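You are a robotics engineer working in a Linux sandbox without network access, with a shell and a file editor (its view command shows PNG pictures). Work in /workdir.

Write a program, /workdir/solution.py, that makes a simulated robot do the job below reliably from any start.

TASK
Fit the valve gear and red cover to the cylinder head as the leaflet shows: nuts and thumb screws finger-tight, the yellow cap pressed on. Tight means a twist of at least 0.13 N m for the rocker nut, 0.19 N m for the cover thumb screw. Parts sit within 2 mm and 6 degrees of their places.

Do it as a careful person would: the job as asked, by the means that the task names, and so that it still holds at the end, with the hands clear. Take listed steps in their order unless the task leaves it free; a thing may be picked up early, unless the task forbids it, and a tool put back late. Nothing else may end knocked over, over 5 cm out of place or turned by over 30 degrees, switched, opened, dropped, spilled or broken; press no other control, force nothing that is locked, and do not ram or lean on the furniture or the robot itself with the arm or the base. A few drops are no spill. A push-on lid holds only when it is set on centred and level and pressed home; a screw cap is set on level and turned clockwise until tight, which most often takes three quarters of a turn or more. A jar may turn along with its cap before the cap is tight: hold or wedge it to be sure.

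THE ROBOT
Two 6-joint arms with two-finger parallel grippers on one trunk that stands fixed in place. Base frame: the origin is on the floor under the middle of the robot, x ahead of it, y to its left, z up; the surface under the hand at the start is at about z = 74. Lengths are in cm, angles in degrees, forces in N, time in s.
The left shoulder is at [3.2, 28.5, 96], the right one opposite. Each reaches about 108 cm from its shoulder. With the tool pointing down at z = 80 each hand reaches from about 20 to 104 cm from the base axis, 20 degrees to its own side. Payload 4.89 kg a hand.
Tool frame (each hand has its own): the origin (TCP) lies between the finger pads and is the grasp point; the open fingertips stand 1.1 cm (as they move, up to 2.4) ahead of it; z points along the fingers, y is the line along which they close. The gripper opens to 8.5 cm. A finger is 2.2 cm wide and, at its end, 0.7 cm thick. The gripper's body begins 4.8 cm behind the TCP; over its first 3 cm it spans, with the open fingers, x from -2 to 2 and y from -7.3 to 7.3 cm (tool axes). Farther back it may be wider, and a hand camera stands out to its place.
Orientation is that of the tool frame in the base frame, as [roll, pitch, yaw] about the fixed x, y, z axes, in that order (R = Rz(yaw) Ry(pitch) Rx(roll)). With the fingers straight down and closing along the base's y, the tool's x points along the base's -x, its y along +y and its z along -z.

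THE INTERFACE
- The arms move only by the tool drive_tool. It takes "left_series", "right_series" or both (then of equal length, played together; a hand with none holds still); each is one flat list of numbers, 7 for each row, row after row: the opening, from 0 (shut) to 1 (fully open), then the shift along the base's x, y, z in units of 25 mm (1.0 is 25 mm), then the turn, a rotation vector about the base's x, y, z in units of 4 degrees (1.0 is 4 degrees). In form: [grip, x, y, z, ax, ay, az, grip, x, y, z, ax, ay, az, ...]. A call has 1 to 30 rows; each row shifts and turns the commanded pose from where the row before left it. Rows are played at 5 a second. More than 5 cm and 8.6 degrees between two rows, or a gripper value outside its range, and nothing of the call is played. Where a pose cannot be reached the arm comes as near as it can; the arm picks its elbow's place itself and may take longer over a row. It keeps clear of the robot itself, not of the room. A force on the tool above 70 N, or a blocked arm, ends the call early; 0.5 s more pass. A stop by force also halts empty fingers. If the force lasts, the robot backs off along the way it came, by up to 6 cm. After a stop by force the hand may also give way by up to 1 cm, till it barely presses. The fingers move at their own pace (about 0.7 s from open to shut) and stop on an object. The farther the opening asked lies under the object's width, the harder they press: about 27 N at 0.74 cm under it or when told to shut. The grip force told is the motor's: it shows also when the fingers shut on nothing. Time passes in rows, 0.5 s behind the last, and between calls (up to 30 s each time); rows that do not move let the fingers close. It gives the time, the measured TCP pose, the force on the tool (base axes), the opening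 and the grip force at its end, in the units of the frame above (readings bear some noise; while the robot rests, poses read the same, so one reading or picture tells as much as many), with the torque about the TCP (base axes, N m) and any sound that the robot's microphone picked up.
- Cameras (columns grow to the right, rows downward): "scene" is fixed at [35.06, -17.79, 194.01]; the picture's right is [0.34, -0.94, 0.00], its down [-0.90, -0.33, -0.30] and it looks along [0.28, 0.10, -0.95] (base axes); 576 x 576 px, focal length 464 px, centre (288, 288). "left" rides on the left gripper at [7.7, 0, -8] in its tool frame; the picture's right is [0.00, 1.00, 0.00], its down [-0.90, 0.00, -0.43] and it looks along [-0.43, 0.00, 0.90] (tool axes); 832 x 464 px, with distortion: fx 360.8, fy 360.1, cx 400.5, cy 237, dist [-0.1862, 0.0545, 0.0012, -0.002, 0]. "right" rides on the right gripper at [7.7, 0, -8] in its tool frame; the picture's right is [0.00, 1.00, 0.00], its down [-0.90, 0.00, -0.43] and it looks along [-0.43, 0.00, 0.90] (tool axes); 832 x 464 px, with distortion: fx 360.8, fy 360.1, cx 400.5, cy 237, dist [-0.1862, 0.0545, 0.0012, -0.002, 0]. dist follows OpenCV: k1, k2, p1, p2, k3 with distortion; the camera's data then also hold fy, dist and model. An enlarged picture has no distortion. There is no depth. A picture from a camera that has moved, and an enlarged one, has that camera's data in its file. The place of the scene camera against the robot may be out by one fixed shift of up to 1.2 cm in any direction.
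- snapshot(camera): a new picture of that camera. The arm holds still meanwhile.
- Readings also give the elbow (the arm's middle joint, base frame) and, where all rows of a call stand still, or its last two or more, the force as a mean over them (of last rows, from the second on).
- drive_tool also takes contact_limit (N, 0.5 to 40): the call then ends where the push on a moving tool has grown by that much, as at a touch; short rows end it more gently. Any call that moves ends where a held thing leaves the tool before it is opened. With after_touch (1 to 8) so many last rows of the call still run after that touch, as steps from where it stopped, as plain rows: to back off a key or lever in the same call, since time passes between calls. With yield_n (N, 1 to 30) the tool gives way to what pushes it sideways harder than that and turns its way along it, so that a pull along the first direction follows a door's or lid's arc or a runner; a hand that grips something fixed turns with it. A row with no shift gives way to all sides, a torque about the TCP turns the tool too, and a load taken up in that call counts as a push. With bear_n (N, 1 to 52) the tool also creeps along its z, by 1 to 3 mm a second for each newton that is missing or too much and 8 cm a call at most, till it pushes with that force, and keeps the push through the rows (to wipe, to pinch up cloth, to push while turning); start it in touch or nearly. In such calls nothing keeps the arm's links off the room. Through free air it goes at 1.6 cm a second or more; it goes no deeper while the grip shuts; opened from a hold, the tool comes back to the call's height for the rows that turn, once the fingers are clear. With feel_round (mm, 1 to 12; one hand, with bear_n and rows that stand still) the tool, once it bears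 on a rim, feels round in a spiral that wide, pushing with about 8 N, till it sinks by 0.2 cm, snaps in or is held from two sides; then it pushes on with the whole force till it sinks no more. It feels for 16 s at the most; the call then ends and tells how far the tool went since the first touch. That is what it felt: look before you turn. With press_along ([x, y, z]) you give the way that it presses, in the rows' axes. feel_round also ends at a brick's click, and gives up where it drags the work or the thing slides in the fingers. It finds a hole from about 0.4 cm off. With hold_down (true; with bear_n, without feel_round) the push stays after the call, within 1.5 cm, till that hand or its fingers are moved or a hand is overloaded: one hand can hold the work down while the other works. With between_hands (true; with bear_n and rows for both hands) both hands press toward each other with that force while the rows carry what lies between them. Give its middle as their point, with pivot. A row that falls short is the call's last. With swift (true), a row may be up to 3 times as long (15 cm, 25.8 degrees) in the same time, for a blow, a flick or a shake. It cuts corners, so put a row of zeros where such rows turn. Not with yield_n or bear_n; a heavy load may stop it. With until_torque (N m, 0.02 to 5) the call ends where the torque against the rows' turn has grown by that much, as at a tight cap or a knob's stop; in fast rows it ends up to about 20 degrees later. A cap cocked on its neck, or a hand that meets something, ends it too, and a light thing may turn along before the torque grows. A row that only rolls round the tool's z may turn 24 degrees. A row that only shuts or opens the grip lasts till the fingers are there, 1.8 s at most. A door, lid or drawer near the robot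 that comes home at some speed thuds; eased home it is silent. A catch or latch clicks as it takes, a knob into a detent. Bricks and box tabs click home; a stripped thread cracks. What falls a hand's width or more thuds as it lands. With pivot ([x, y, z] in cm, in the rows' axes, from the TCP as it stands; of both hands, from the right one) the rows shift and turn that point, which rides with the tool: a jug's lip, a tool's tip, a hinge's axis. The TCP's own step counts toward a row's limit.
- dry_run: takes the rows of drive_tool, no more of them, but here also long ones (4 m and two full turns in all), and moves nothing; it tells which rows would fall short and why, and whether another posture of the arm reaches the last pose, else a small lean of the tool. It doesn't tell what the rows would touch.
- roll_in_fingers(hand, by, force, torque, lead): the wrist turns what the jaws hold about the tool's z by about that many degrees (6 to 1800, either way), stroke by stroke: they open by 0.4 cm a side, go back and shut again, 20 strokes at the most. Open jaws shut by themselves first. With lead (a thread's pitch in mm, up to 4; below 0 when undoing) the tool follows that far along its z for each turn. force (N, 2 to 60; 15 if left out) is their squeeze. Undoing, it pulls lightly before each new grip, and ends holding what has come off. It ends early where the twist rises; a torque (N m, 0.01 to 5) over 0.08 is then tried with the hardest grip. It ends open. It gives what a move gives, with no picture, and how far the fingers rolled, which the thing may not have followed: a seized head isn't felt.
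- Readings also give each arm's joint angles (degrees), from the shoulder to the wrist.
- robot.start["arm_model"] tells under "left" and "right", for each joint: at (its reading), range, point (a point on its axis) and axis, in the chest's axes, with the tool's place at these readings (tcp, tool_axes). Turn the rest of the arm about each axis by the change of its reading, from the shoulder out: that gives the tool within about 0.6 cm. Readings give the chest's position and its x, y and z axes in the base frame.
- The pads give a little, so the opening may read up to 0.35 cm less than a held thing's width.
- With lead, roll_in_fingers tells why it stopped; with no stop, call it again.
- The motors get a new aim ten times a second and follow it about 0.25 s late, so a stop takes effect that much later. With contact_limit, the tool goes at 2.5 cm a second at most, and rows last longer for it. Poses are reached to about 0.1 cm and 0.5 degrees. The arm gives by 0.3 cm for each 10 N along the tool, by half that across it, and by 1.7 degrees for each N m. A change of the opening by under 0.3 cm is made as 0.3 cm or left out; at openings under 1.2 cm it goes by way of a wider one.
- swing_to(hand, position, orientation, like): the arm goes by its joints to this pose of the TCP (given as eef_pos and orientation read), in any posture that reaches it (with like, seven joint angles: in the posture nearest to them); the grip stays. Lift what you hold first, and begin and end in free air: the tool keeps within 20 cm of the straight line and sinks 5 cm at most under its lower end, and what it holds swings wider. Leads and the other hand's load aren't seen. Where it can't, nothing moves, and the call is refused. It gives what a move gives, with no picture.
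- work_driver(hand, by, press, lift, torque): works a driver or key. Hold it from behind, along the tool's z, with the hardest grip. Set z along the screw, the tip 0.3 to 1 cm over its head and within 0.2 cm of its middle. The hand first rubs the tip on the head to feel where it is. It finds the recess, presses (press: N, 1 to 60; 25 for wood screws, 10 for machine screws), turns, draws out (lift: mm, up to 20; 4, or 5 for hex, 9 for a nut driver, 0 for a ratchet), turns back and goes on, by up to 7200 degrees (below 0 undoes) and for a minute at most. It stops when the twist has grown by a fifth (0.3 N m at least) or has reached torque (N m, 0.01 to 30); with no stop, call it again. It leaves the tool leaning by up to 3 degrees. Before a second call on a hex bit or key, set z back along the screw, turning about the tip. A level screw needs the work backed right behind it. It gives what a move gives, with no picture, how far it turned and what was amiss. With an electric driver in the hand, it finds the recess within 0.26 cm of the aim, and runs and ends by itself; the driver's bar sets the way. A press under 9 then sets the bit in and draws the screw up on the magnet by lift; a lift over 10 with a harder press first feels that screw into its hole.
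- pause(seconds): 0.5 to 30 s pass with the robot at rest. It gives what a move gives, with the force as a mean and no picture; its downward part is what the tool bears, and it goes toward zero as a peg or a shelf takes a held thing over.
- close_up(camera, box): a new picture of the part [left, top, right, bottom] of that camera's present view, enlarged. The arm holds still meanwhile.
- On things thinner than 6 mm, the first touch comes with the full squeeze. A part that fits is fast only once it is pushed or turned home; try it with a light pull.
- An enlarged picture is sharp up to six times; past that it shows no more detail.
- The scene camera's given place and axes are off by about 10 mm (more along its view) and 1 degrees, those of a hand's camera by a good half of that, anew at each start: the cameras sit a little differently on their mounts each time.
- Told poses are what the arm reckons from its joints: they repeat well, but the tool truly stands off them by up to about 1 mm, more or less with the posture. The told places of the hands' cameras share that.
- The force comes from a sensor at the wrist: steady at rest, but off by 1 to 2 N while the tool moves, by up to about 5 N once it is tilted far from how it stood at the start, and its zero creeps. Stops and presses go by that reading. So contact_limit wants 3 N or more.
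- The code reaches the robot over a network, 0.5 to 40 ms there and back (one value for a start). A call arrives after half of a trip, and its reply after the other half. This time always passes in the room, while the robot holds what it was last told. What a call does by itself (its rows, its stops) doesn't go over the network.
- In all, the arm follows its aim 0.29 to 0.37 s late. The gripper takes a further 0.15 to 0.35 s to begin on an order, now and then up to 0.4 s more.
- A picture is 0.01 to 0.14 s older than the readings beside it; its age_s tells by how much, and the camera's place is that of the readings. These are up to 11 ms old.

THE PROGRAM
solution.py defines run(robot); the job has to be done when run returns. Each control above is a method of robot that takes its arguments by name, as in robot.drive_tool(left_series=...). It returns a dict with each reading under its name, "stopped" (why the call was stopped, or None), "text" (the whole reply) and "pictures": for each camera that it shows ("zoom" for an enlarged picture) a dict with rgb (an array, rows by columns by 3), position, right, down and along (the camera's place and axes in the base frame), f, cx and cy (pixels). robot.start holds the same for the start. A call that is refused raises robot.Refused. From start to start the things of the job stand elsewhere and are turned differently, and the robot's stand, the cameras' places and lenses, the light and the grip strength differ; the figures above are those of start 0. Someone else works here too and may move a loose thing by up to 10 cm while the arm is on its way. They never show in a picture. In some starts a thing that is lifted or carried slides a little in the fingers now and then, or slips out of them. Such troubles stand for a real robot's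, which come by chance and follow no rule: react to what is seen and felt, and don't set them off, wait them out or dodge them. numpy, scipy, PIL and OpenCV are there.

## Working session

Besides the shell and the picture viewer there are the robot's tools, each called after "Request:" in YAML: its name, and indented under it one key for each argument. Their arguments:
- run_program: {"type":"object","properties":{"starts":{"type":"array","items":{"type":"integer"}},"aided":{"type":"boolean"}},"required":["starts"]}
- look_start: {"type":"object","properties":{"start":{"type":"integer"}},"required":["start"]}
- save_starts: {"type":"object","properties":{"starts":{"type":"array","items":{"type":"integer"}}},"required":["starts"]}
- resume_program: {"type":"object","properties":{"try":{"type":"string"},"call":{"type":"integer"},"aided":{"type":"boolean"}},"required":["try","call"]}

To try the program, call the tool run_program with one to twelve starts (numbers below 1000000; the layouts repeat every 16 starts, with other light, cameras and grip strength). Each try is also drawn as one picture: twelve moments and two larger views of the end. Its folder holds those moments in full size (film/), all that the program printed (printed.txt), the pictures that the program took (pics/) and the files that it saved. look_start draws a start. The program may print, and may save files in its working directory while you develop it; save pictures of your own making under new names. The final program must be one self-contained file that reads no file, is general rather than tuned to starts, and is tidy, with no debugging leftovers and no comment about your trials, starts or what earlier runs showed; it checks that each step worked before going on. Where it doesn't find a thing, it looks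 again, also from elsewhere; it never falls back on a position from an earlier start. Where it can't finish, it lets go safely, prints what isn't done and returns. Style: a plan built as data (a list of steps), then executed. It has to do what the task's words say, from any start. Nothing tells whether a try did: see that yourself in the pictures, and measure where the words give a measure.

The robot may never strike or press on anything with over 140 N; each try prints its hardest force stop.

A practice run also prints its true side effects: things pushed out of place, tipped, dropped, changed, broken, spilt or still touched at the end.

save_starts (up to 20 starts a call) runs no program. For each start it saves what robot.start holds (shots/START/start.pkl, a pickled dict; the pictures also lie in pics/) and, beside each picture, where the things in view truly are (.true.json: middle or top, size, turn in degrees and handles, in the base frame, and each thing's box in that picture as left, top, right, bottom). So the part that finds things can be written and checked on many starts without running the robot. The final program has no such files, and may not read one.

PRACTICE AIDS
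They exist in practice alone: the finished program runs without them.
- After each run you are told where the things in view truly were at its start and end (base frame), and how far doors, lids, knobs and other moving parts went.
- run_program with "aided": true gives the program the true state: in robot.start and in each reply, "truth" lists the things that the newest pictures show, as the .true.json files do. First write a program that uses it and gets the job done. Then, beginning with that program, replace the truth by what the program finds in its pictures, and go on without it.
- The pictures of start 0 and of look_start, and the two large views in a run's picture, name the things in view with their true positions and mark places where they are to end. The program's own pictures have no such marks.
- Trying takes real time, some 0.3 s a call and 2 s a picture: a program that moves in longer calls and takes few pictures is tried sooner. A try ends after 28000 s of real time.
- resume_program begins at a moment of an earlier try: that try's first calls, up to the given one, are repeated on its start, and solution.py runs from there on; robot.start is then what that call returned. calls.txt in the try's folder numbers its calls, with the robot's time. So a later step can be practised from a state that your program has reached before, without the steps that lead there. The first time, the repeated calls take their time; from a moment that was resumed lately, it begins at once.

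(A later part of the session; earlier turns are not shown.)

View /workdir/runs/004_start2/pics/004_left.png

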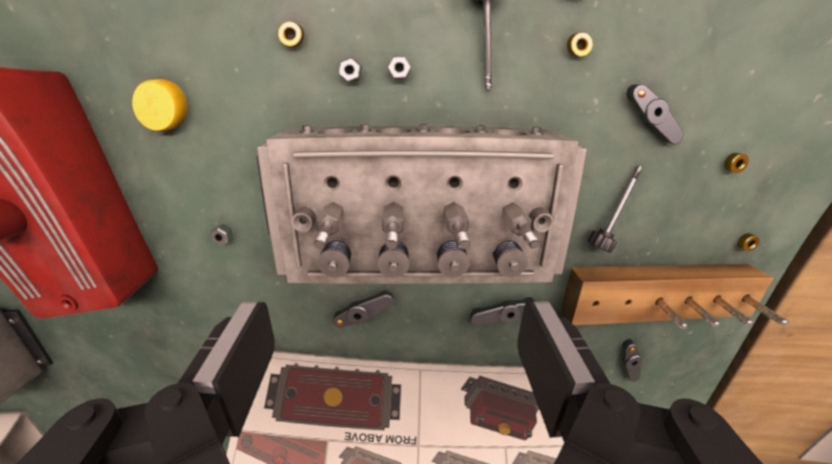

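View /workdir/runs/004_start2/pics/005_zoom.png

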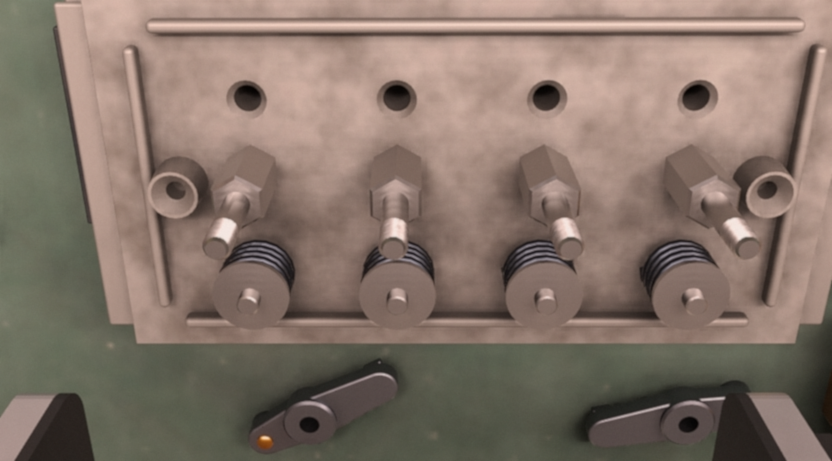

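View /workdir/runs/004_start2/pics/008_zoom.png

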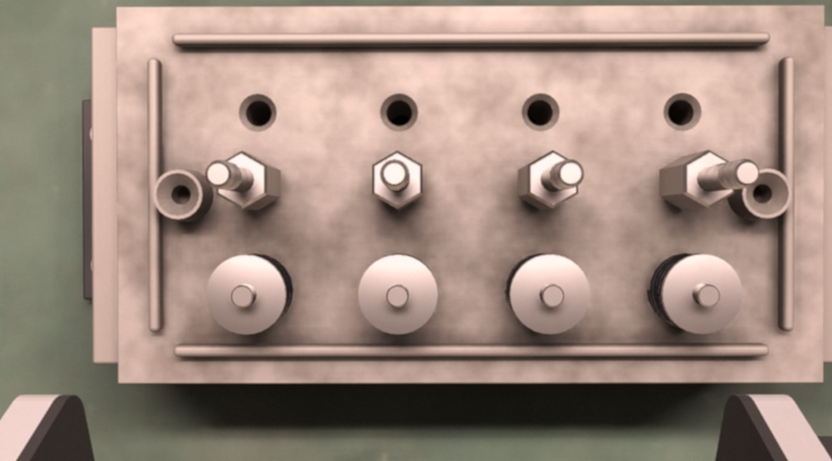

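View /workdir/runs/004_start2/pics/015_zoom.png

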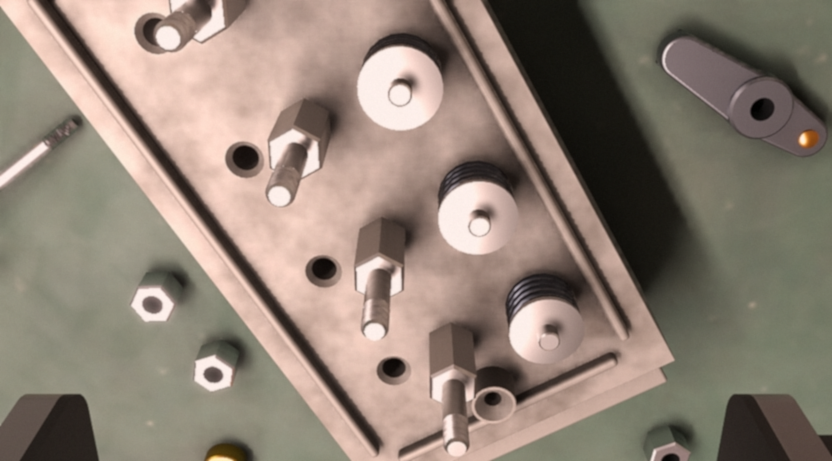

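Request:
save_starts:
  starts: [16,17,18,19,20,21,22,23,24,25,26,27,28,29,30,31,42,58,35,40]

```text
shots/16: start.pkl, pics/000_scene.true.json, pics/000_right.true.json, pics/000_left.true.json
shots/17: start.pkl, pics/000_scene.true.json, pics/000_right.true.json, pics/000_left.true.json
shots/18: start.pkl, pics/000_scene.true.json, pics/000_right.true.json, pics/000_left.true.json
shots/19: start.pkl, pics/000_scene.true.json, pics/000_right.true.json, pics/000_left.true.json
shots/20: start.pkl, pics/000_scene.true.json, pics/000_right.true.json, pics/000_left.true.json
shots/21: start.pkl, pics/000_scene.true.json, pics/000_right.true.json, pics/000_left.true.json
shots/22: start.pkl, pics/000_scene.true.json, pics/000_right.true.json, pics/000_left.true.json
shots/23: start.pkl, pics/000_scene.true.json, pics/000_right.true.json, pics/000_left.true.json
shots/24: start.pkl, pics/000_scene.true.json, pics/000_right.true.json, pics/000_left.true.json
shots/25: start.pkl, pics/000_scene.true.json, pics/000_right.true.json, pics/000_left.true.json
shots/26: start.pkl, pics/000_scene.true.json, pics/000_right.true.json, pics/000_left.true.json
shots/27: start.pkl, pics/000_scene.true.json, pics/000_right.true.json, pics/000_left.true.json
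shots/28: start.pkl, pics/000_scene.true.json, pics/000_right.true.json, pics/000_left.true.json
shots/29: start.pkl, pics/000_scene.true.json, pics/000_right.true.json, pics/000_left.true.json
shots/30: start.pkl, pics/000_scene.true.json, pics/000_right.true.json, pics/000_left.true.json
shots/31: start.pkl, pics/000_scene.true.json, pics/000_right.true.json, pics/000_left.true.json
shots/42: start.pkl, pics/000_scene.true.json, pics/000_right.true.json, pics/000_left.true.json
shots/58: start.pkl, pics/000_scene.true.json, pics/000_right.true.json, pics/000_left.true.json
shots/35: start.pkl, pics/000_scene.true.json, pics/000_right.true.json, pics/000_left.true.json
shots/40: start.pkl, pics/000_scene.true.json, pics/000_right.true.json, pics/000_left.true.json
```

```bash
cd /workdir; cat > dev/tr2.py <<'EOF'
import json,pickle
for s in [0,16,3,19,35,8,24,40,10,26,42,58]:
    d=pickle.load(open(f'shots/{s}/start.pkl','rb'))
    T=json.load(open(f'shots/{s}/pics/000_scene.true.json'))['things']
    print(s,d['left_eef_pos'],d['right_eef_pos'],d['pictures']['scene']['position'],[(t['centre'][:2],t['yaw']) for t in T if t['name']=='rocker arm'])
EOF
python3 dev/tr2.py
cat > dev/kin.py <<'EOF'
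import numpy as np, pickle
from scipy.spatial.transform import Rotation as Rot
for s in (0,1,5):
  d=pickle.load(open(f'shots/{s}/start.pkl','rb'))
  for side in('left','right'):
    m=d['arm_model'][side]
    P=np.array(m['point']);A=np.array(m['axis']);q=np.array(m['at']);t=np.array(m['tcp']);T=np.array(m['tool_axes']).T
    for i in range(7):
        if not A[i].any(): continue
        R=Rot.from_rotvec(A[i]*np.radians(-q[i])).as_matrix()
        for j in range(i+1,7): P[j]=P[i]+R@(P[j]-P[i]);A[j]=R@A[j]
        t=P[i]+R@(t-P[i]);T=R@T
    if s==0: print(side,'\n',P.round(2),'\n',A.round(3),'\n',T.round(3))
    print(t.round(2))
EOF
python3 dev/kin.py
```

```text
0 [52.84, 18.8, 110.41] [54.92, -27.17, 103.94] [ 35.06 -17.79 194.01] [([55.7, 18.4], -96.0), ([48.4, 29.0], 115.0), ([63.9, 11.0], 118.0), ([89.3, 30.7], 53.0)]
16 [53.53, 25.89, 107.57] [50.94, -23.34, 106.55] [ -9.08 103.01 122.28] [([55.7, 18.4], -96.0), ([48.4, 29.0], 115.0), ([63.9, 11.0], 118.0), ([89.3, 30.7], 53.0)]
3 [51.87, 21.29, 112.0] [51.94, -20.99, 113.83] [ 45.91  71.56 152.8 ] [([44.4, 7.7], 78.0), ([39.6, 16.9], 103.0), ([76.8, 35.0], 108.0), ([39.0, -0.1], 75.0)]
19 [51.6, 21.74, 111.19] [55.75, -28.31, 110.01] [ 18.08 -19.64 181.6 ] [([44.4, 7.7], 78.0), ([39.6, 16.9], 103.0), ([76.8, 35.0], 108.0), ([39.0, -0.1], 75.0)]
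35 [54.47, 13.38, 108.74] [59.78, -27.56, 107.87] [  8.55  66.72 144.82] [([44.4, 7.7], 78.0), ([39.6, 16.9], 103.0), ([76.8, 35.0], 108.0), ([39.0, -0.1], 75.0)]
8 [61.32, 29.64, 104.77] [65.3, -29.38, 107.8] [ 37.72  -5.45 191.86] [([81.6, 3.8], 166.0), ([50.1, -8.8], 138.0), ([60.0, 24.3], 37.0), ([49.3, 25.8], 119.0)]
24 [51.78, 21.5, 113.49] [58.53, -19.02, 113.61] [  4.27 -69.23 147.63] [([81.6, 3.8], 166.0), ([50.1, -8.8], 138.0), ([60.0, 24.3], 37.0), ([49.3, 25.8], 119.0)]
40 [49.96, 25.4, 108.28] [61.2, -31.9, 109.7] [ 22.61   1.46 187.13] [([81.6, 3.8], 166.0), ([50.1, -8.8], 138.0), ([60.0, 24.3], 37.0), ([49.3, 25.8], 119.0)]
10 [50.08, 25.17, 106.65] [68.42, -35.17, 104.36] [ 41.79  38.87 169.07] [([67.2, 12.2], 87.0), ([58.3, 25.9], 103.0), ([87.2, -16.9], 39.0), ([103.8, 21.4], -51.0)]
26 [65.27, 22.93, 102.96] [60.52, -21.29, 107.96] [ 28.72  -5.02 214.32] [([67.2, 12.2], 87.0), ([58.3, 25.9], 103.0), ([87.2, -16.9], 39.0), ([103.8, 21.4], -51.0)]
42 [51.71, 21.68, 104.93] [52.61, -19.31, 104.64] [ 15.05 -99.89 160.03] [([67.2, 12.2], 87.0), ([58.3, 25.9], 103.0), ([87.2, -16.9], 39.0), ([103.8, 21.4], -51.0)]
58 [53.47, 29.05, 112.84] [51.7, -21.5, 113.55] [ 48.3  -75.09 151.43] [([67.2, 12.2], 87.0), ([58.3, 25.9], 103.0), ([87.2, -16.9], 39.0), ([103.8, 21.4], -51.0)]
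left 
 [[ 6.   42.    0.  ]
 [ 6.   28.21  0.  ]
 [ 6.   28.21  0.  ]
 [ 6.   41.3  42.5 ]
 [ 6.   41.3  81.7 ]
 [ 6.   28.59 81.7 ]
 [15.99 18.6  81.7 ]] 
 [[ 0.  0. -1.]
 [ 0.  1.  0.]
 [ 0.  0.  0.]
 [ 0.  1. -0.]
 [-0. -1.  0.]
 [ 1. -0. -0.]
 [ 0.  1.  0.]] 
 [[-1. -0. -0.]
 [-0.  0. -1.]
 [ 0. -1. -0.]]
[15.99  4.39 81.7 ]
right 
 [[  6.   -42.     0.  ]
 [  6.   -28.2    0.  ]
 [  6.   -28.2    0.  ]
 [  6.   -41.3   42.5 ]
 [  6.   -41.3   81.69]
 [  6.   -28.6   81.69]
 [ 16.   -18.6   81.7 ]] 
 [[ 0.  0.  1.]
 [-0.  1.  0.]
 [ 0.  0.  0.]
 [-0.  1.  0.]
 [ 0. -1.  0.]
 [-1. -0. -0.]
 [-0.  1.  0.]] 
 [[-1.  0. -0.]
 [-0. -0.  1.]
 [ 0.  1.  0.]]
[15.99 -4.4  81.7 ]
[16.    4.4  81.71]
[16.  -4.4 81.7]
[16.01  4.39 81.69]
[16.01 -4.4  81.7 ]
```

```bash
cd /workdir; cat > dev/base0.py <<'EOF'
import numpy as np, pickle, time, cv2
from scipy.spatial.transform import Rotation as Rot
np.set_printoptions(precision=3,suppress=True,linewidth=200)
DOWN=np.diag([-1.,1,-1])
def Rz(d): return Rot.from_euler('z',d,degrees=True).as_matrix()
def Ry(d): return Rot.from_euler('y',d,degrees=True).as_matrix()
def Rx(d): return Rot.from_euler('x',d,degrees=True).as_matrix()
def tool(yaw,pitch=0,roll=0): return Rz(yaw)@Ry(pitch)@Rx(roll)@DOWN
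LOG=[]
class Arm:
    def __init__(s,robot,side):
        s.r=robot; s.side=side; s.grip=1.0; s.take(robot.start)
    def take(s,rep):
        s.rep=rep
        s.p=np.array(rep[s.side+'_eef_pos'],float)
        s.R=Rot.from_euler('xyz',rep[s.side+'_orientation'],degrees=True).as_matrix()
        s.F=np.array(rep[s.side+'_wrist_force']); s.M=np.array(rep[s.side+'_moment']); s.w=rep[s.side+'_grip_width']; s.ff=rep[s.side+'_finger_force']
        s.q=rep[s.side+'_joint angles']
        return rep
    def ang(s):
        a=Rot.from_matrix(s.R@DOWN).as_euler('ZYX',degrees=True)
        th=-s.q[0] if s.side=='left' else s.q[0]
        est=th+(s.q[6] if s.side=='left' else -s.q[6])
        a[0]=est+(a[0]-est+180)%360-180
        return a
    def say(s,tag=''):
        print(f"{tag} t={s.rep['time_s']} p={s.p} a={s.ang()} F={s.F} M={s.M} w={s.w} ff={s.ff} stop={s.rep['stopped']}")
    def rows(s,rows,**k):
        return s.take(s.r.drive_tool(**{s.side+'_series':[float(v) for r in rows for v in r]},**k))
    def move(s,p,a=None,step=4.0,turn=8.0,**k):
        a0=s.ang(); a=a0 if a is None else np.array((list(np.atleast_1d(a))+[0,0])[:3],float)
        d=np.array(p,float)-s.p
        n=int(max(1,np.ceil(np.linalg.norm(d)/step),np.ceil(np.linalg.norm(a-a0)/turn)))
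        rows=[]
        for i in range(n):
            w=Rot.from_matrix(tool(*(a0+(a-a0)*(i+1)/n))@tool(*(a0+(a-a0)*i/n)).T).as_rotvec(degrees=True)
            rows.append([s.grip,*(d/n/2.5),*(w/4)])
        for i in range(0,n,30):
            rep=s.rows(rows[i:i+30],**k)
            if rep['stopped']: break
        return rep
    def jaw(s,w):
        s.grip=float(np.clip(w/8.5,0,1)); return s.rows([[s.grip,0,0,0,0,0,0]])
    def snap(s,tag=''):
        rep=s.r.snapshot(camera=s.side); pic=rep['pictures'][s.side]
        LOG.append(dict(tag=tag,side=s.side,p=s.p,R=s.R,q=s.q,w=s.w,pic=pic)); return pic
    def zoom(s,box,tag='',cam=None):
        rep=s.r.close_up(camera=cam or s.side,box=[float(b) for b in box]); pic=rep['pictures']['zoom']
        LOG.append(dict(tag=tag,side=s.side,p=s.p,R=s.R,q=s.q,w=s.w,pic=pic,box=box)); return pic
    def pix(s,P):
        c=s.R.T@(np.array(P,float)-s.p)-np.array([7.7,0,-8]); 
        x=c[1]; y=c@[-.9036,0,-.4284]; z=c@[-.4284,0,.9036]; x/=z; y/=z
        r2=x*x+y*y; k=1-.1862*r2+.0545*r2*r2
        return np.array([400.5+360.8*x*k,237+360.1*y*k]),z
    def zoom_at(s,P,size,tag=''):
        c,z=s.pix(P); h=max(38.7,min(231,size/2*360/z)); w=h*832/464
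        c=np.clip(c,[w,h],[832-w,464-h])
        return s.zoom([c[0]-w,c[1]-h,c[0]+w,c[1]+h],tag)
    def aim(s,P,dist,yaw,pitch=0,roll=0,v=0.0):
        R=tool(yaw,pitch,roll); al=R@np.array([-.4284,0,.9036])+v*(R@np.array([-.9036,0,-.4284])); al/=np.linalg.norm(al)
        return s.move(np.array(P)-dist*al-R@np.array([7.7,0,-8]),(yaw,pitch,roll))
def save(): pickle.dump(LOG,open('log.pkl','wb'))
EOF
cat > dev/e2.py <<'EOF'
def run(robot):
    t0=time.time()
    L=Arm(robot,'left'); R=Arm(robot,'right')
    rep=R.move([50,-50,108])
    for P,a in [([60,10,100],30),([66,2,96],-40)]:
        for i in range(4): L.move(P,a); L.say('rep')
        L.take(robot.pause(seconds=1)); L.say('pause')
    for i in range(4): L.rows([[1,0.02,0,0,0,0,0]]); L.say('x+.05')
    for i in range(4): L.rows([[1,-0.02,0,0,0,0,0]]); L.say('x-.05')
    for i in range(4): L.rows([[1,0,0,0,0,0,0]]); L.say('0')
    H=np.array([67,-1.5,81.])
    for yaw,pitch,roll,dist in [(0,0,0,28),(-90,0,0,28),(-170,0,0,28),(90,0,0,28),(0,-20,0,28),(0,0,25,28),(0,0,-25,28),(0,0,0,40)]:
        L.aim(H,dist,yaw,pitch,roll); L.say()
        L.take(robot.pause(seconds=.5))
        L.zoom_at(H,15,'headz')
    for nm,P in [('rocker',[58.5,24.3,75]),('collar',[53,15.6,74.5]),('nut',[48.3,14.6,74.7]),('screw',[68,21,75]),('rod',[78,29,79])]:
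        for yaw,pitch,dist in [(0,-15,26),(0,20,26),(-90,-15,26)]:
            L.aim(P,dist,yaw,pitch); L.say(); L.zoom_at(P,11 if nm in('rocker','screw','rod') else 4,nm)
    L.move([50,40,105],0)
    for nm,P in [('cover',[66,-35,82]),('cap',[58,-21,75])]:
        for yaw,pitch,dist in [(80,0,32),(80,20,32),(-10,-15,32)]:
            R.aim(P,dist,yaw,pitch); R.say(); R.zoom_at(P,20 if nm in('cover') else 6,nm)
    for w in (8.5,4,2,0): R.jaw(w); R.say(); R.snap('fing')
    print(time.time()-t0)
    save()
EOF
cat dev/base0.py dev/e2.py > solution.py
```

```text
(no output)
```

Request:
run_program:
  starts: [2]
  aided: true

```text
start 2: the program ran to its end; ended at 125 s after 99 calls; force stops 0; side effects: none; picture: runs/006_start2/film.png
truly, at the start (base frame, cm): pushrod middle [78.0, 41.0, 78.2], turned -90.0 degrees; rocker arm middle [80.5, 11.7, 74.7], turned -167.0 degrees; pivot collar middle [72.0, 41.1, 74.5], turned 80.0 degrees; pushrod middle [78.0, 37.0, 78.2], turned -90.0 degrees; rocker arm middle [89.7, 31.0, 74.7], turned -65.0 degrees; pivot collar middle [53.0, 15.6, 74.5], turned -124.0 degrees; pushrod middle [78.0, 33.0, 78.2], turned -90.0 degrees; rocker arm middle [58.5, 24.3, 74.7], turned -37.0 degrees; pivot collar middle [62.7, 35.3, 74.5], turned 145.0 degrees; pushrod middle [78.0, 29.0, 78.2], turned -90.0 degrees; rocker arm middle [80.1, -4.0, 74.7], turned 29.0 degrees; pivot collar middle [52.6, -8.9, 74.5], turned 53.0 degrees; rocker cover middle [66.0, -35.1, 78.9], turned -170.0 degrees; rocker nut middle [48.3, 14.6, 74.7], turned -34.0 degrees; rocker nut middle [55.7, -4.0, 74.7], turned -41.0 degrees; rocker nut middle [55.6, 0.1, 74.7], turned -178.0 degrees
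truly, at the end (base frame, cm): pushrod middle [78.0, 41.0, 78.2], turned -90.0 degrees; rocker arm middle [80.5, 11.7, 74.7], turned -167.0 degrees; pivot collar middle [72.0, 41.1, 74.5], turned 80.0 degrees; pushrod middle [78.0, 37.0, 78.2], turned -90.0 degrees; rocker arm middle [89.7, 31.0, 74.7], turned -65.0 degrees; pivot collar middle [53.0, 15.6, 74.5], turned -124.0 degrees; pushrod middle [78.0, 33.0, 78.2], turned -90.0 degrees; rocker arm middle [58.5, 24.3, 74.7], turned -37.0 degrees; pivot collar middle [62.7, 35.3, 74.5], turned 145.0 degrees; pushrod middle [78.0, 29.0, 78.2], turned -90.0 degrees; rocker arm middle [80.1, -4.0, 74.7], turned 29.0 degrees; pivot collar middle [52.6, -8.9, 74.5], turned 53.0 degrees; rocker cover middle [66.0, -35.1, 78.9], turned -170.0 degrees; rocker nut middle [48.3, 14.6, 74.7], turned -34.0 degrees; rocker nut middle [55.7, -4.0, 74.7], turned -41.0 degrees; rocker nut middle [55.6, 0.1, 74.7], turned -178.0 degrees
 -0.05] w=8.51 ff=0.1 stop=None
 t=73.2 p=[55.05 15.66 90.3 ] a=[ 0. 20.  0.] F=[-1.2 -0.4  0.3] M=[ 0.06 -0.16  0.01] w=8.51 ff=0.0 stop=None
 t=76.6 p=[53.01 22.89 88.56] a=[-89.8 -15.1  -0. ] F=[ 0.5 -1.6  0.5] M=[ 0.24  0.06 -0.03] w=8.51 ff=0.0 stop=None
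 t=79.7 p=[40.99 14.65 88.85] a=[ -0.1 -14.9  -0. ] F=[1.2 0.7 0. ] M=[-0.09  0.16 -0.06] w=8.51 ff=0.0 stop=None
 t=81.6 p=[50.34 14.6  90.4 ] a=[ 0.  20.1  0.1] F=[-0.7  0.2  0.3] M=[-0.02 -0.09  0.03] w=8.51 ff=0.1 stop=None
 t=84.9 p=[48.34 21.89 88.87] a=[-90.  -15.2  -0.1] F=[ 0.7 -0.8  0.2] M=[ 0.11  0.08 -0.03] w=8.51 ff=0.0 stop=None
 t=88.0 p=[60.74 21.05 89.05] a=[ -0.2 -14.7  -0.3] F=[ 0.3  0.3 -0.6] M=[-0.07 -0.01 -0.05] w=8.51 ff=0.0 stop=None
 t=89.7 p=[70.01 20.95 90.77] a=[ 0.  19.7  0.5] F=[-0.4  0.2  0.3] M=[-0.03 -0.06  0.03] w=8.51 ff=0.0 stop=None
 t=93.0 p=[68.13 28.39 89.12] a=[-90.  -14.9   0. ] F=[ 1.2 -1.   0. ] M=[ 0.14  0.15 -0.05] w=8.51 ff=0.0 stop=None
 t=96.2 p=[70.64 29.04 93.08] a=[  0.2 -14.9  -0.3] F=[ 0.   0.3 -0.1] M=[-0.05 -0.01 -0.05] w=8.51 ff=0.0 stop=None
 t=97.9 p=[80.03 28.94 94.7 ] a=[ 0.1 19.7  0.3] F=[-1.   0.4  0.1] M=[-0.05 -0.11  0.04] w=8.51 ff=0.0 stop=None
 t=101.3 p=[77.98 36.4  93.17] a=[-90.1 -14.9  -0.1] F=[ 0.7 -1.1  0.6] M=[ 0.18  0.09 -0.03] w=8.51 ff=0.0 stop=None
 t=107.3 p=[ 65.05 -40.97 102.86] a=[80.2  0.   0. ] F=[ 0.4  0.3 -0.4] M=[-0.03  0.03  0.  ] w=8.51 ff=0.1 stop=None
 t=108.7 p=[ 66.26 -33.52 103.78] a=[79.9 19.9 -0.2] F=[ 0.2 -1.   0. ] M=[ 0.12  0.01 -0.01] w=8.51 ff=0.0 stop=None
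 t=112.0 p=[ 54.85 -33.   100.62] a=[-10. -15.   0.] F=[ 0.9  1.  -0.5] M=[-0.13  0.07 -0.05] w=8.51 ff=0.1 stop=None
 t=115.1 p=[ 57.06 -26.84  95.9 ] a=[80.1  0.2  0.1] F=[0.3 0.3 0.1] M=[-0.04  0.01  0.01] w=8.51 ff=0.0 stop=None
 t=116.4 p=[ 58.25 -19.51  96.69] a=[79.8 20.  -0.1] F=[ 0.7 -0.9 -0.5] M=[ 0.1   0.07 -0.03] w=8.51 ff=0.1 stop=None
 t=119.7 p=[ 46.89 -19.01  93.74] a=[-10.2 -15.3  -0. ] F=[0.4 0.8 0.3] M=[-0.08  0.05 -0.03] w=8.51 ff=0.1 stop=None
 t=120.6 p=[ 46.91 -19.03  93.73] a=[-10.1 -15.3  -0.1] F=[0.7 0.7 0.1] M=[-0.08  0.06 -0.03] w=8.51 ff=0.1 stop=None
 t=122.3 p=[ 46.91 -19.03  93.73] a=[-10.1 -15.3  -0.1] F=[0.7 0.9 0.1] M=[-0.11  0.07 -0.04] w=3.99 ff=0.1 stop=None
 t=123.7 p=[ 46.91 -19.03  93.73] a=[-10.1 -15.3  -0.1] F=[0.7 0.6 0. ] M=[-0.08  0.07 -0.03] w=2.01 ff=0.1 stop=None
 t=125.2 p=[ 46.91 -19.03  93.73] a=[-10.1 -15.3  -0.1] F=[ 0.7  0.6 -0.1] M=[-0.07  0.07 -0.03] w=0.0 ff=24.3 stop=None
88.58601641654968
```

```bash
cd /workdir; d=$(ls -d runs/* | tail -1); cat $d/printed.txt; cat > dev/sheet.py <<'EOF'
import sys,pickle,cv2,numpy as np,glob
def sheet(ims,out,cols=2,w=None):
    ims=[im if im.ndim==3 else cv2.cvtColor(im,cv2.COLOR_GRAY2BGR) for im in ims]
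    if w: ims=[cv2.resize(im,(w,int(im.shape[0]*w/im.shape[1])),interpolation=cv2.INTER_AREA) for im in ims]
    H=max(i.shape[0] for i in ims);W=max(i.shape[1] for i in ims)
    rows=(len(ims)+cols-1)//cols
    S=np.zeros((rows*H,cols*W,3),np.uint8)
    for k,im in enumerate(ims): S[k//cols*H:k//cols*H+im.shape[0],k%cols*W:k%cols*W+im.shape[1]]=im
    cv2.imwrite(out,S)
if __name__=='__main__':
    L=pickle.load(open(sys.argv[1]+'/log.pkl','rb')); tags=sys.argv[3].split(',')
    ims=[]
    for i,e in enumerate(L):
        if e['tag'] in tags or str(i) in tags:
            im=e['pic']['rgb'][:,:,::-1].copy(); cv2.putText(im,f"{i} {e['tag']}",(5,20),0,.7,(0,255,255),2); ims.append(im)
    sheet(ims,sys.argv[2],int(sys.argv[4]) if len(sys.argv)>4 else 2,int(sys.argv[5]) if len(sys.argv)>5 else None)
EOF
python3 dev/sheet.py $d view/a.png headz; python3 dev/sheet.py $d view/b.png rocker,screw;python3 dev/sheet.py $d view/c.png collar,nut; python3 dev/sheet.py $d view/d.png rod,cover;python3 dev/sheet.py $d view/e.png cap,fing
```

```text
rep t=6.0 p=[ 59.97  10.04 100.06] a=[30.   0.1  0.1] F=[-0.4  0.1  0. ] M=[-0.01 -0.06  0.01] w=8.51 ff=0.1 stop=None
rep t=6.9 p=[60.04 10.07 99.96] a=[30.  -0.3 -0.1] F=[-0.2 -0.1 -0.3] M=[ 0.   -0.03  0.  ] w=8.51 ff=0.2 stop=None
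rep t=7.8 p=[59.96  9.94 99.97] a=[30.   0.1  0.1] F=[-0.6  0.2 -0.3] M=[-0.03 -0.08  0.  ] w=8.51 ff=0.0 stop=None
rep t=8.6 p=[59.96  9.95 99.97] a=[30.   0.1  0.1] F=[-0.4  0.2 -0.2] M=[-0.03 -0.06  0.  ] w=8.51 ff=0.1 stop=None
pause t=10.2 p=[59.96  9.95 99.97] a=[30.   0.1  0.1] F=[-0.5  0.2 -0.5] M=[-0.03 -0.07  0.  ] w=8.51 ff=0.1 stop=None
rep t=12.6 p=[66.01  2.09 96.07] a=[-39.9   0.2  -0.1] F=[ 0.1  0.  -0.3] M=[0.01 0.03 0.  ] w=8.51 ff=0.1 stop=None
rep t=13.5 p=[66.02  2.01 95.98] a=[-40.3  -0.3   0.2] F=[-0.2  0.2 -0.4] M=[-0.02 -0.02  0.01] w=8.51 ff=0.1 stop=None
rep t=15.2 p=[66.01  1.9  95.96] a=[-39.8   0.1  -0.1] F=[-0.4  0.1  0.1] M=[-0.02 -0.05  0.  ] w=8.51 ff=0.0 stop=None
rep t=16.1 p=[66.01  2.01 95.97] a=[-39.8   0.1  -0.1] F=[-0.3  0.5  0. ] M=[-0.07 -0.03  0.  ] w=8.51 ff=0.2 stop=None
pause t=17.6 p=[66.01  2.01 95.97] a=[-39.8   0.1  -0.1] F=[-0.4  0.   0. ] M=[-0.01 -0.04 -0.01] w=8.51 ff=0.0 stop=None
x+.05 t=18.5 p=[66.01  2.01 95.97] a=[-39.8   0.1  -0.1] F=[-0.2  0.4 -0.2] M=[-0.07 -0.01  0.  ] w=8.51 ff=0.2 stop=None
x+.05 t=19.4 p=[66.11  2.01 95.99] a=[-39.8   0.1  -0.1] F=[-0.2  0.1  0.3] M=[-0.01 -0.02 -0.01] w=8.51 ff=0.1 stop=None
x+.05 t=20.2 p=[66.1  2.  96. ] a=[-39.8   0.1  -0.1] F=[-0.4  0.5  0.3] M=[-0.06 -0.05  0.  ] w=8.51 ff=0.1 stop=None
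x+.05 t=21.1 p=[66.22  1.99 96.01] a=[-39.8   0.1  -0.1] F=[-0.4  0.1  0. ] M=[-0.02 -0.04  0.  ] w=8.51 ff=0.1 stop=None
x-.05 t=22.0 p=[66.21  1.99 96.01] a=[-39.8   0.1  -0.1] F=[-0.4  0.   0.3] M=[ 0.   -0.05  0.  ] w=8.51 ff=0.0 stop=None
x-.05 t=22.9 p=[66.11  2.   95.98] a=[-39.8   0.1  -0.1] F=[-0.4  0.4  0.3] M=[-0.05 -0.04  0.  ] w=8.51 ff=0.1 stop=None
x-.05 t=23.7 p=[66.11  2.   95.98] a=[-39.8   0.1  -0.1] F=[-0.2 -0.1  0.2] M=[ 0.   -0.01 -0.01] w=8.51 ff=0.1 stop=None
x-.05 t=24.6 p=[65.99  2.   95.99] a=[-39.8   0.1  -0.1] F=[-0.2  0.1  0.1] M=[ 0.   -0.02 -0.01] w=8.51 ff=0.1 stop=None
0 t=25.4 p=[66.    2.   95.99] a=[-39.8   0.1  -0.1] F=[-0.5  0.1  0.2] M=[ 0.   -0.06 -0.01] w=8.51 ff=0.1 stop=None
0 t=26.3 p=[66.    2.   95.99] a=[-39.8   0.1  -0.1] F=[ 0.   0.1 -0.1] M=[ 0.    0.02 -0.01] w=8.51 ff=0.1 stop=None
0 t=27.2 p=[66.    2.   95.99] a=[-39.8   0.1  -0.1] F=[-0.4  0.2 -0.1] M=[-0.02 -0.04 -0.01] w=8.51 ff=0.0 stop=None
0 t=28.0 p=[66.    2.   95.99] a=[-39.8   0.1  -0.1] F=[-0.3  0.1  0.1] M=[ 0.   -0.04 -0.01] w=8.51 ff=0.1 stop=None
 t=29.7 p=[62.68 -1.47 98.35] a=[-0.3 -0.1  0.1] F=[-0.2  0.4 -0.5] M=[-0.05  0.   -0.01] w=8.51 ff=0.1 stop=None
 t=33.9 p=[66.98  2.86 98.28] a=[-89.5  -0.1  -0.4] F=[-0.3  0.  -0.1] M=[-0.02 -0.04 -0.01] w=8.51 ff=0.1 stop=None
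 t=37.8 p=[71.36 -0.82 98.27] a=[-170.2   -0.1    0.2] F=[-0.1  0.2 -0.2] M=[-0.03 -0.01  0.01] w=8.51 ff=0.0 stop=None
 t=46.8 p=[66.98 -5.75 98.33] a=[89.8 -0.1  0. ] F=[ 0.2  0.6 -0.3] M=[-0.08  0.03  0.  ] w=8.51 ff=0.1 stop=None
 t=51.0 p=[57.06 -1.53 95.81] a=[  0.  -19.9  -0.2] F=[ 0.4  0.4 -0.2] M=[-0.04  0.01 -0.05] w=8.51 ff=0.1 stop=None
 t=53.8 p=[62.71 -8.92 96.61] a=[ 0.1  0.1 25.1] F=[-1.7  2.3 -1. ] M=[-0.24 -0.2  -0.1 ] w=8.51 ff=0.1 stop=None
 t=57.2 p=[62.72  5.88 96.65] a=[  0.2  -0.3 -25.2] F=[ 1.3 -1.5  0.9] M=[ 0.25  0.15 -0.07] w=8.51 ff=0.1 stop=None
 t=59.8 p=[ 57.52  -1.52 109.11] a=[-0.1  0.  -0.1] F=[-0.3 -0.1 -0.1] M=[ 0.   -0.03  0.  ] w=8.51 ff=0.1 stop=None
 t=63.4 p=[51.15 24.34 89.06] a=[ -0.4 -14.9   0. ] F=[-0.1  0.2  0.2] M=[-0.02 -0.03 -0.02] w=8.51 ff=0.1 stop=None
 t=65.1 p=[60.54 24.28 90.76] a=[ 0.3 20.   0.3] F=[-0.9 -0.2 -0.1] M=[ 0.01 -0.09  0.  ] w=8.51 ff=0.1 stop=None
 t=68.4 p=[58.46 31.7  89.05] a=[-90.2 -14.9   0.2] F=[ 1.1 -1.1  0.2] M=[ 0.16  0.13 -0.04] w=8.51 ff=0.0 stop=None
 t=71.5 p=[45.63 15.55 88.54] a=[  0.1 -15.1  -0.2] F=[0.8 0.6 0. ] M=[-0.08  0.1  -0.05] w=8.51 ff=0.1 stop=None
 t=73.2 p=[55.05 15.66 90.3 ] a=[ 0. 20.  0.] F=[-1.2 -0.4  0.3] M=[ 0.06 -0.16  0.01] w=8.51 ff=0.0 stop=None
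 t=76.6 p=[53.01 22.89 88.56] a=[-89.8 -15.1  -0. ] F=[ 0.5 -1.6  0.5] M=[ 0.24  0.06 -0.03] w=8.51 ff=0.0 stop=None
 t=79.7 p=[40.99 14.65 88.85] a=[ -0.1 -14.9  -0. ] F=[1.2 0.7 0. ] M=[-0.09  0.16 -0.06] w=8.51 ff=0.0 stop=None
 t=81.6 p=[50.34 14.6  90.4 ] a=[ 0.  20.1  0.1] F=[-0.7  0.2  0.3] M=[-0.02 -0.09  0.03] w=8.51 ff=0.1 stop=None
 t=84.9 p=[48.34 21.89 88.87] a=[-90.  -15.2  -0.1] F=[ 0.7 -0.8  0.2] M=[ 0.11  0.08 -0.03] w=8.51 ff=0.0 stop=None
 t=88.0 p=[60.74 21.05 89.05] a=[ -0.2 -14.7  -0.3] F=[ 0.3  0.3 -0.6] M=[-0.07 -0.01 -0.05] w=8.51 ff=0.0 stop=None
 t=89.7 p=[70.01 20.95 90.77] a=[ 0.  19.7  0.5] F=[-0.4  0.2  0.3] M=[-0.03 -0.06  0.03] w=8.51 ff=0.0 stop=None
 t=93.0 p=[68.13 28.39 89.12] a=[-90.  -14.9   0. ] F=[ 1.2 -1.   0. ] M=[ 0.14  0.15 -0.05] w=8.51 ff=0.0 stop=None
 t=96.2 p=[70.64 29.04 93.08] a=[  0.2 -14.9  -0.3] F=[ 0.   0.3 -0.1] M=[-0.05 -0.01 -0.05] w=8.51 ff=0.0 stop=None
 t=97.9 p=[80.03 28.94 94.7 ] a=[ 0.1 19.7  0.3] F=[-1.   0.4  0.1] M=[-0.05 -0.11  0.04] w=8.51 ff=0.0 stop=None
 t=101.3 p=[77.98 36.4  93.17] a=[-90.1 -14.9  -0.1] F=[ 0.7 -1.1  0.6] M=[ 0.18  0.09 -0.03] w=8.51 ff=0.0 stop=None
 t=107.3 p=[ 65.05 -40.97 102.86] a=[80.2  0.   0. ] F=[ 0.4  0.3 -0.4] M=[-0.03  0.03  0.  ] w=8.51 ff=0.1 stop=None
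 t=108.7 p=[ 66.26 -33.52 103.78] a=[79.9 19.9 -0.2] F=[ 0.2 -1.   0. ] M=[ 0.12  0.01 -0.01] w=8.51 ff=0.0 stop=None
 t=112.0 p=[ 54.85 -33.   100.62] a=[-10. -15.   0.] F=[ 0.9  1.  -0.5] M=[-0.13  0.07 -0.05] w=8.51 ff=0.1 stop=None
 t=115.1 p=[ 57.06 -26.84  95.9 ] a=[80.1  0.2  0.1] F=[0.3 0.3 0.1] M=[-0.04  0.01  0.01] w=8.51 ff=0.0 stop=None
 t=116.4 p=[ 58.25 -19.51  96.69] a=[79.8 20.  -0.1] F=[ 0.7 -0.9 -0.5] M=[ 0.1   0.07 -0.03] w=8.51 ff=0.1 stop=None
 t=119.7 p=[ 46.89 -19.01  93.74] a=[-10.2 -15.3  -0. ] F=[0.4 0.8 0.3] M=[-0.08  0.05 -0.03] w=8.51 ff=0.1 stop=None
 t=120.6 p=[ 46.91 -19.03  93.73] a=[-10.1 -15.3  -0.1] F=[0.7 0.7 0.1] M=[-0.08  0.06 -0.03] w=8.51 ff=0.1 stop=None
 t=122.3 p=[ 46.91 -19.03  93.73] a=[-10.1 -15.3  -0.1] F=[0.7 0.9 0.1] M=[-0.11  0.07 -0.04] w=3.99 ff=0.1 stop=None
 t=123.7 p=[ 46.91 -19.03  93.73] a=[-10.1 -15.3  -0.1] F=[0.7 0.6 0. ] M=[-0.08  0.07 -0.03] w=2.01 ff=0.1 stop=None
 t=125.2 p=[ 46.91 -19.03  93.73] a=[-10.1 -15.3  -0.1] F=[ 0.7  0.6 -0.1] M=[-0.07  0.07 -0.03] w=0.0 ff=24.3 stop=None
88.58601641654968
```

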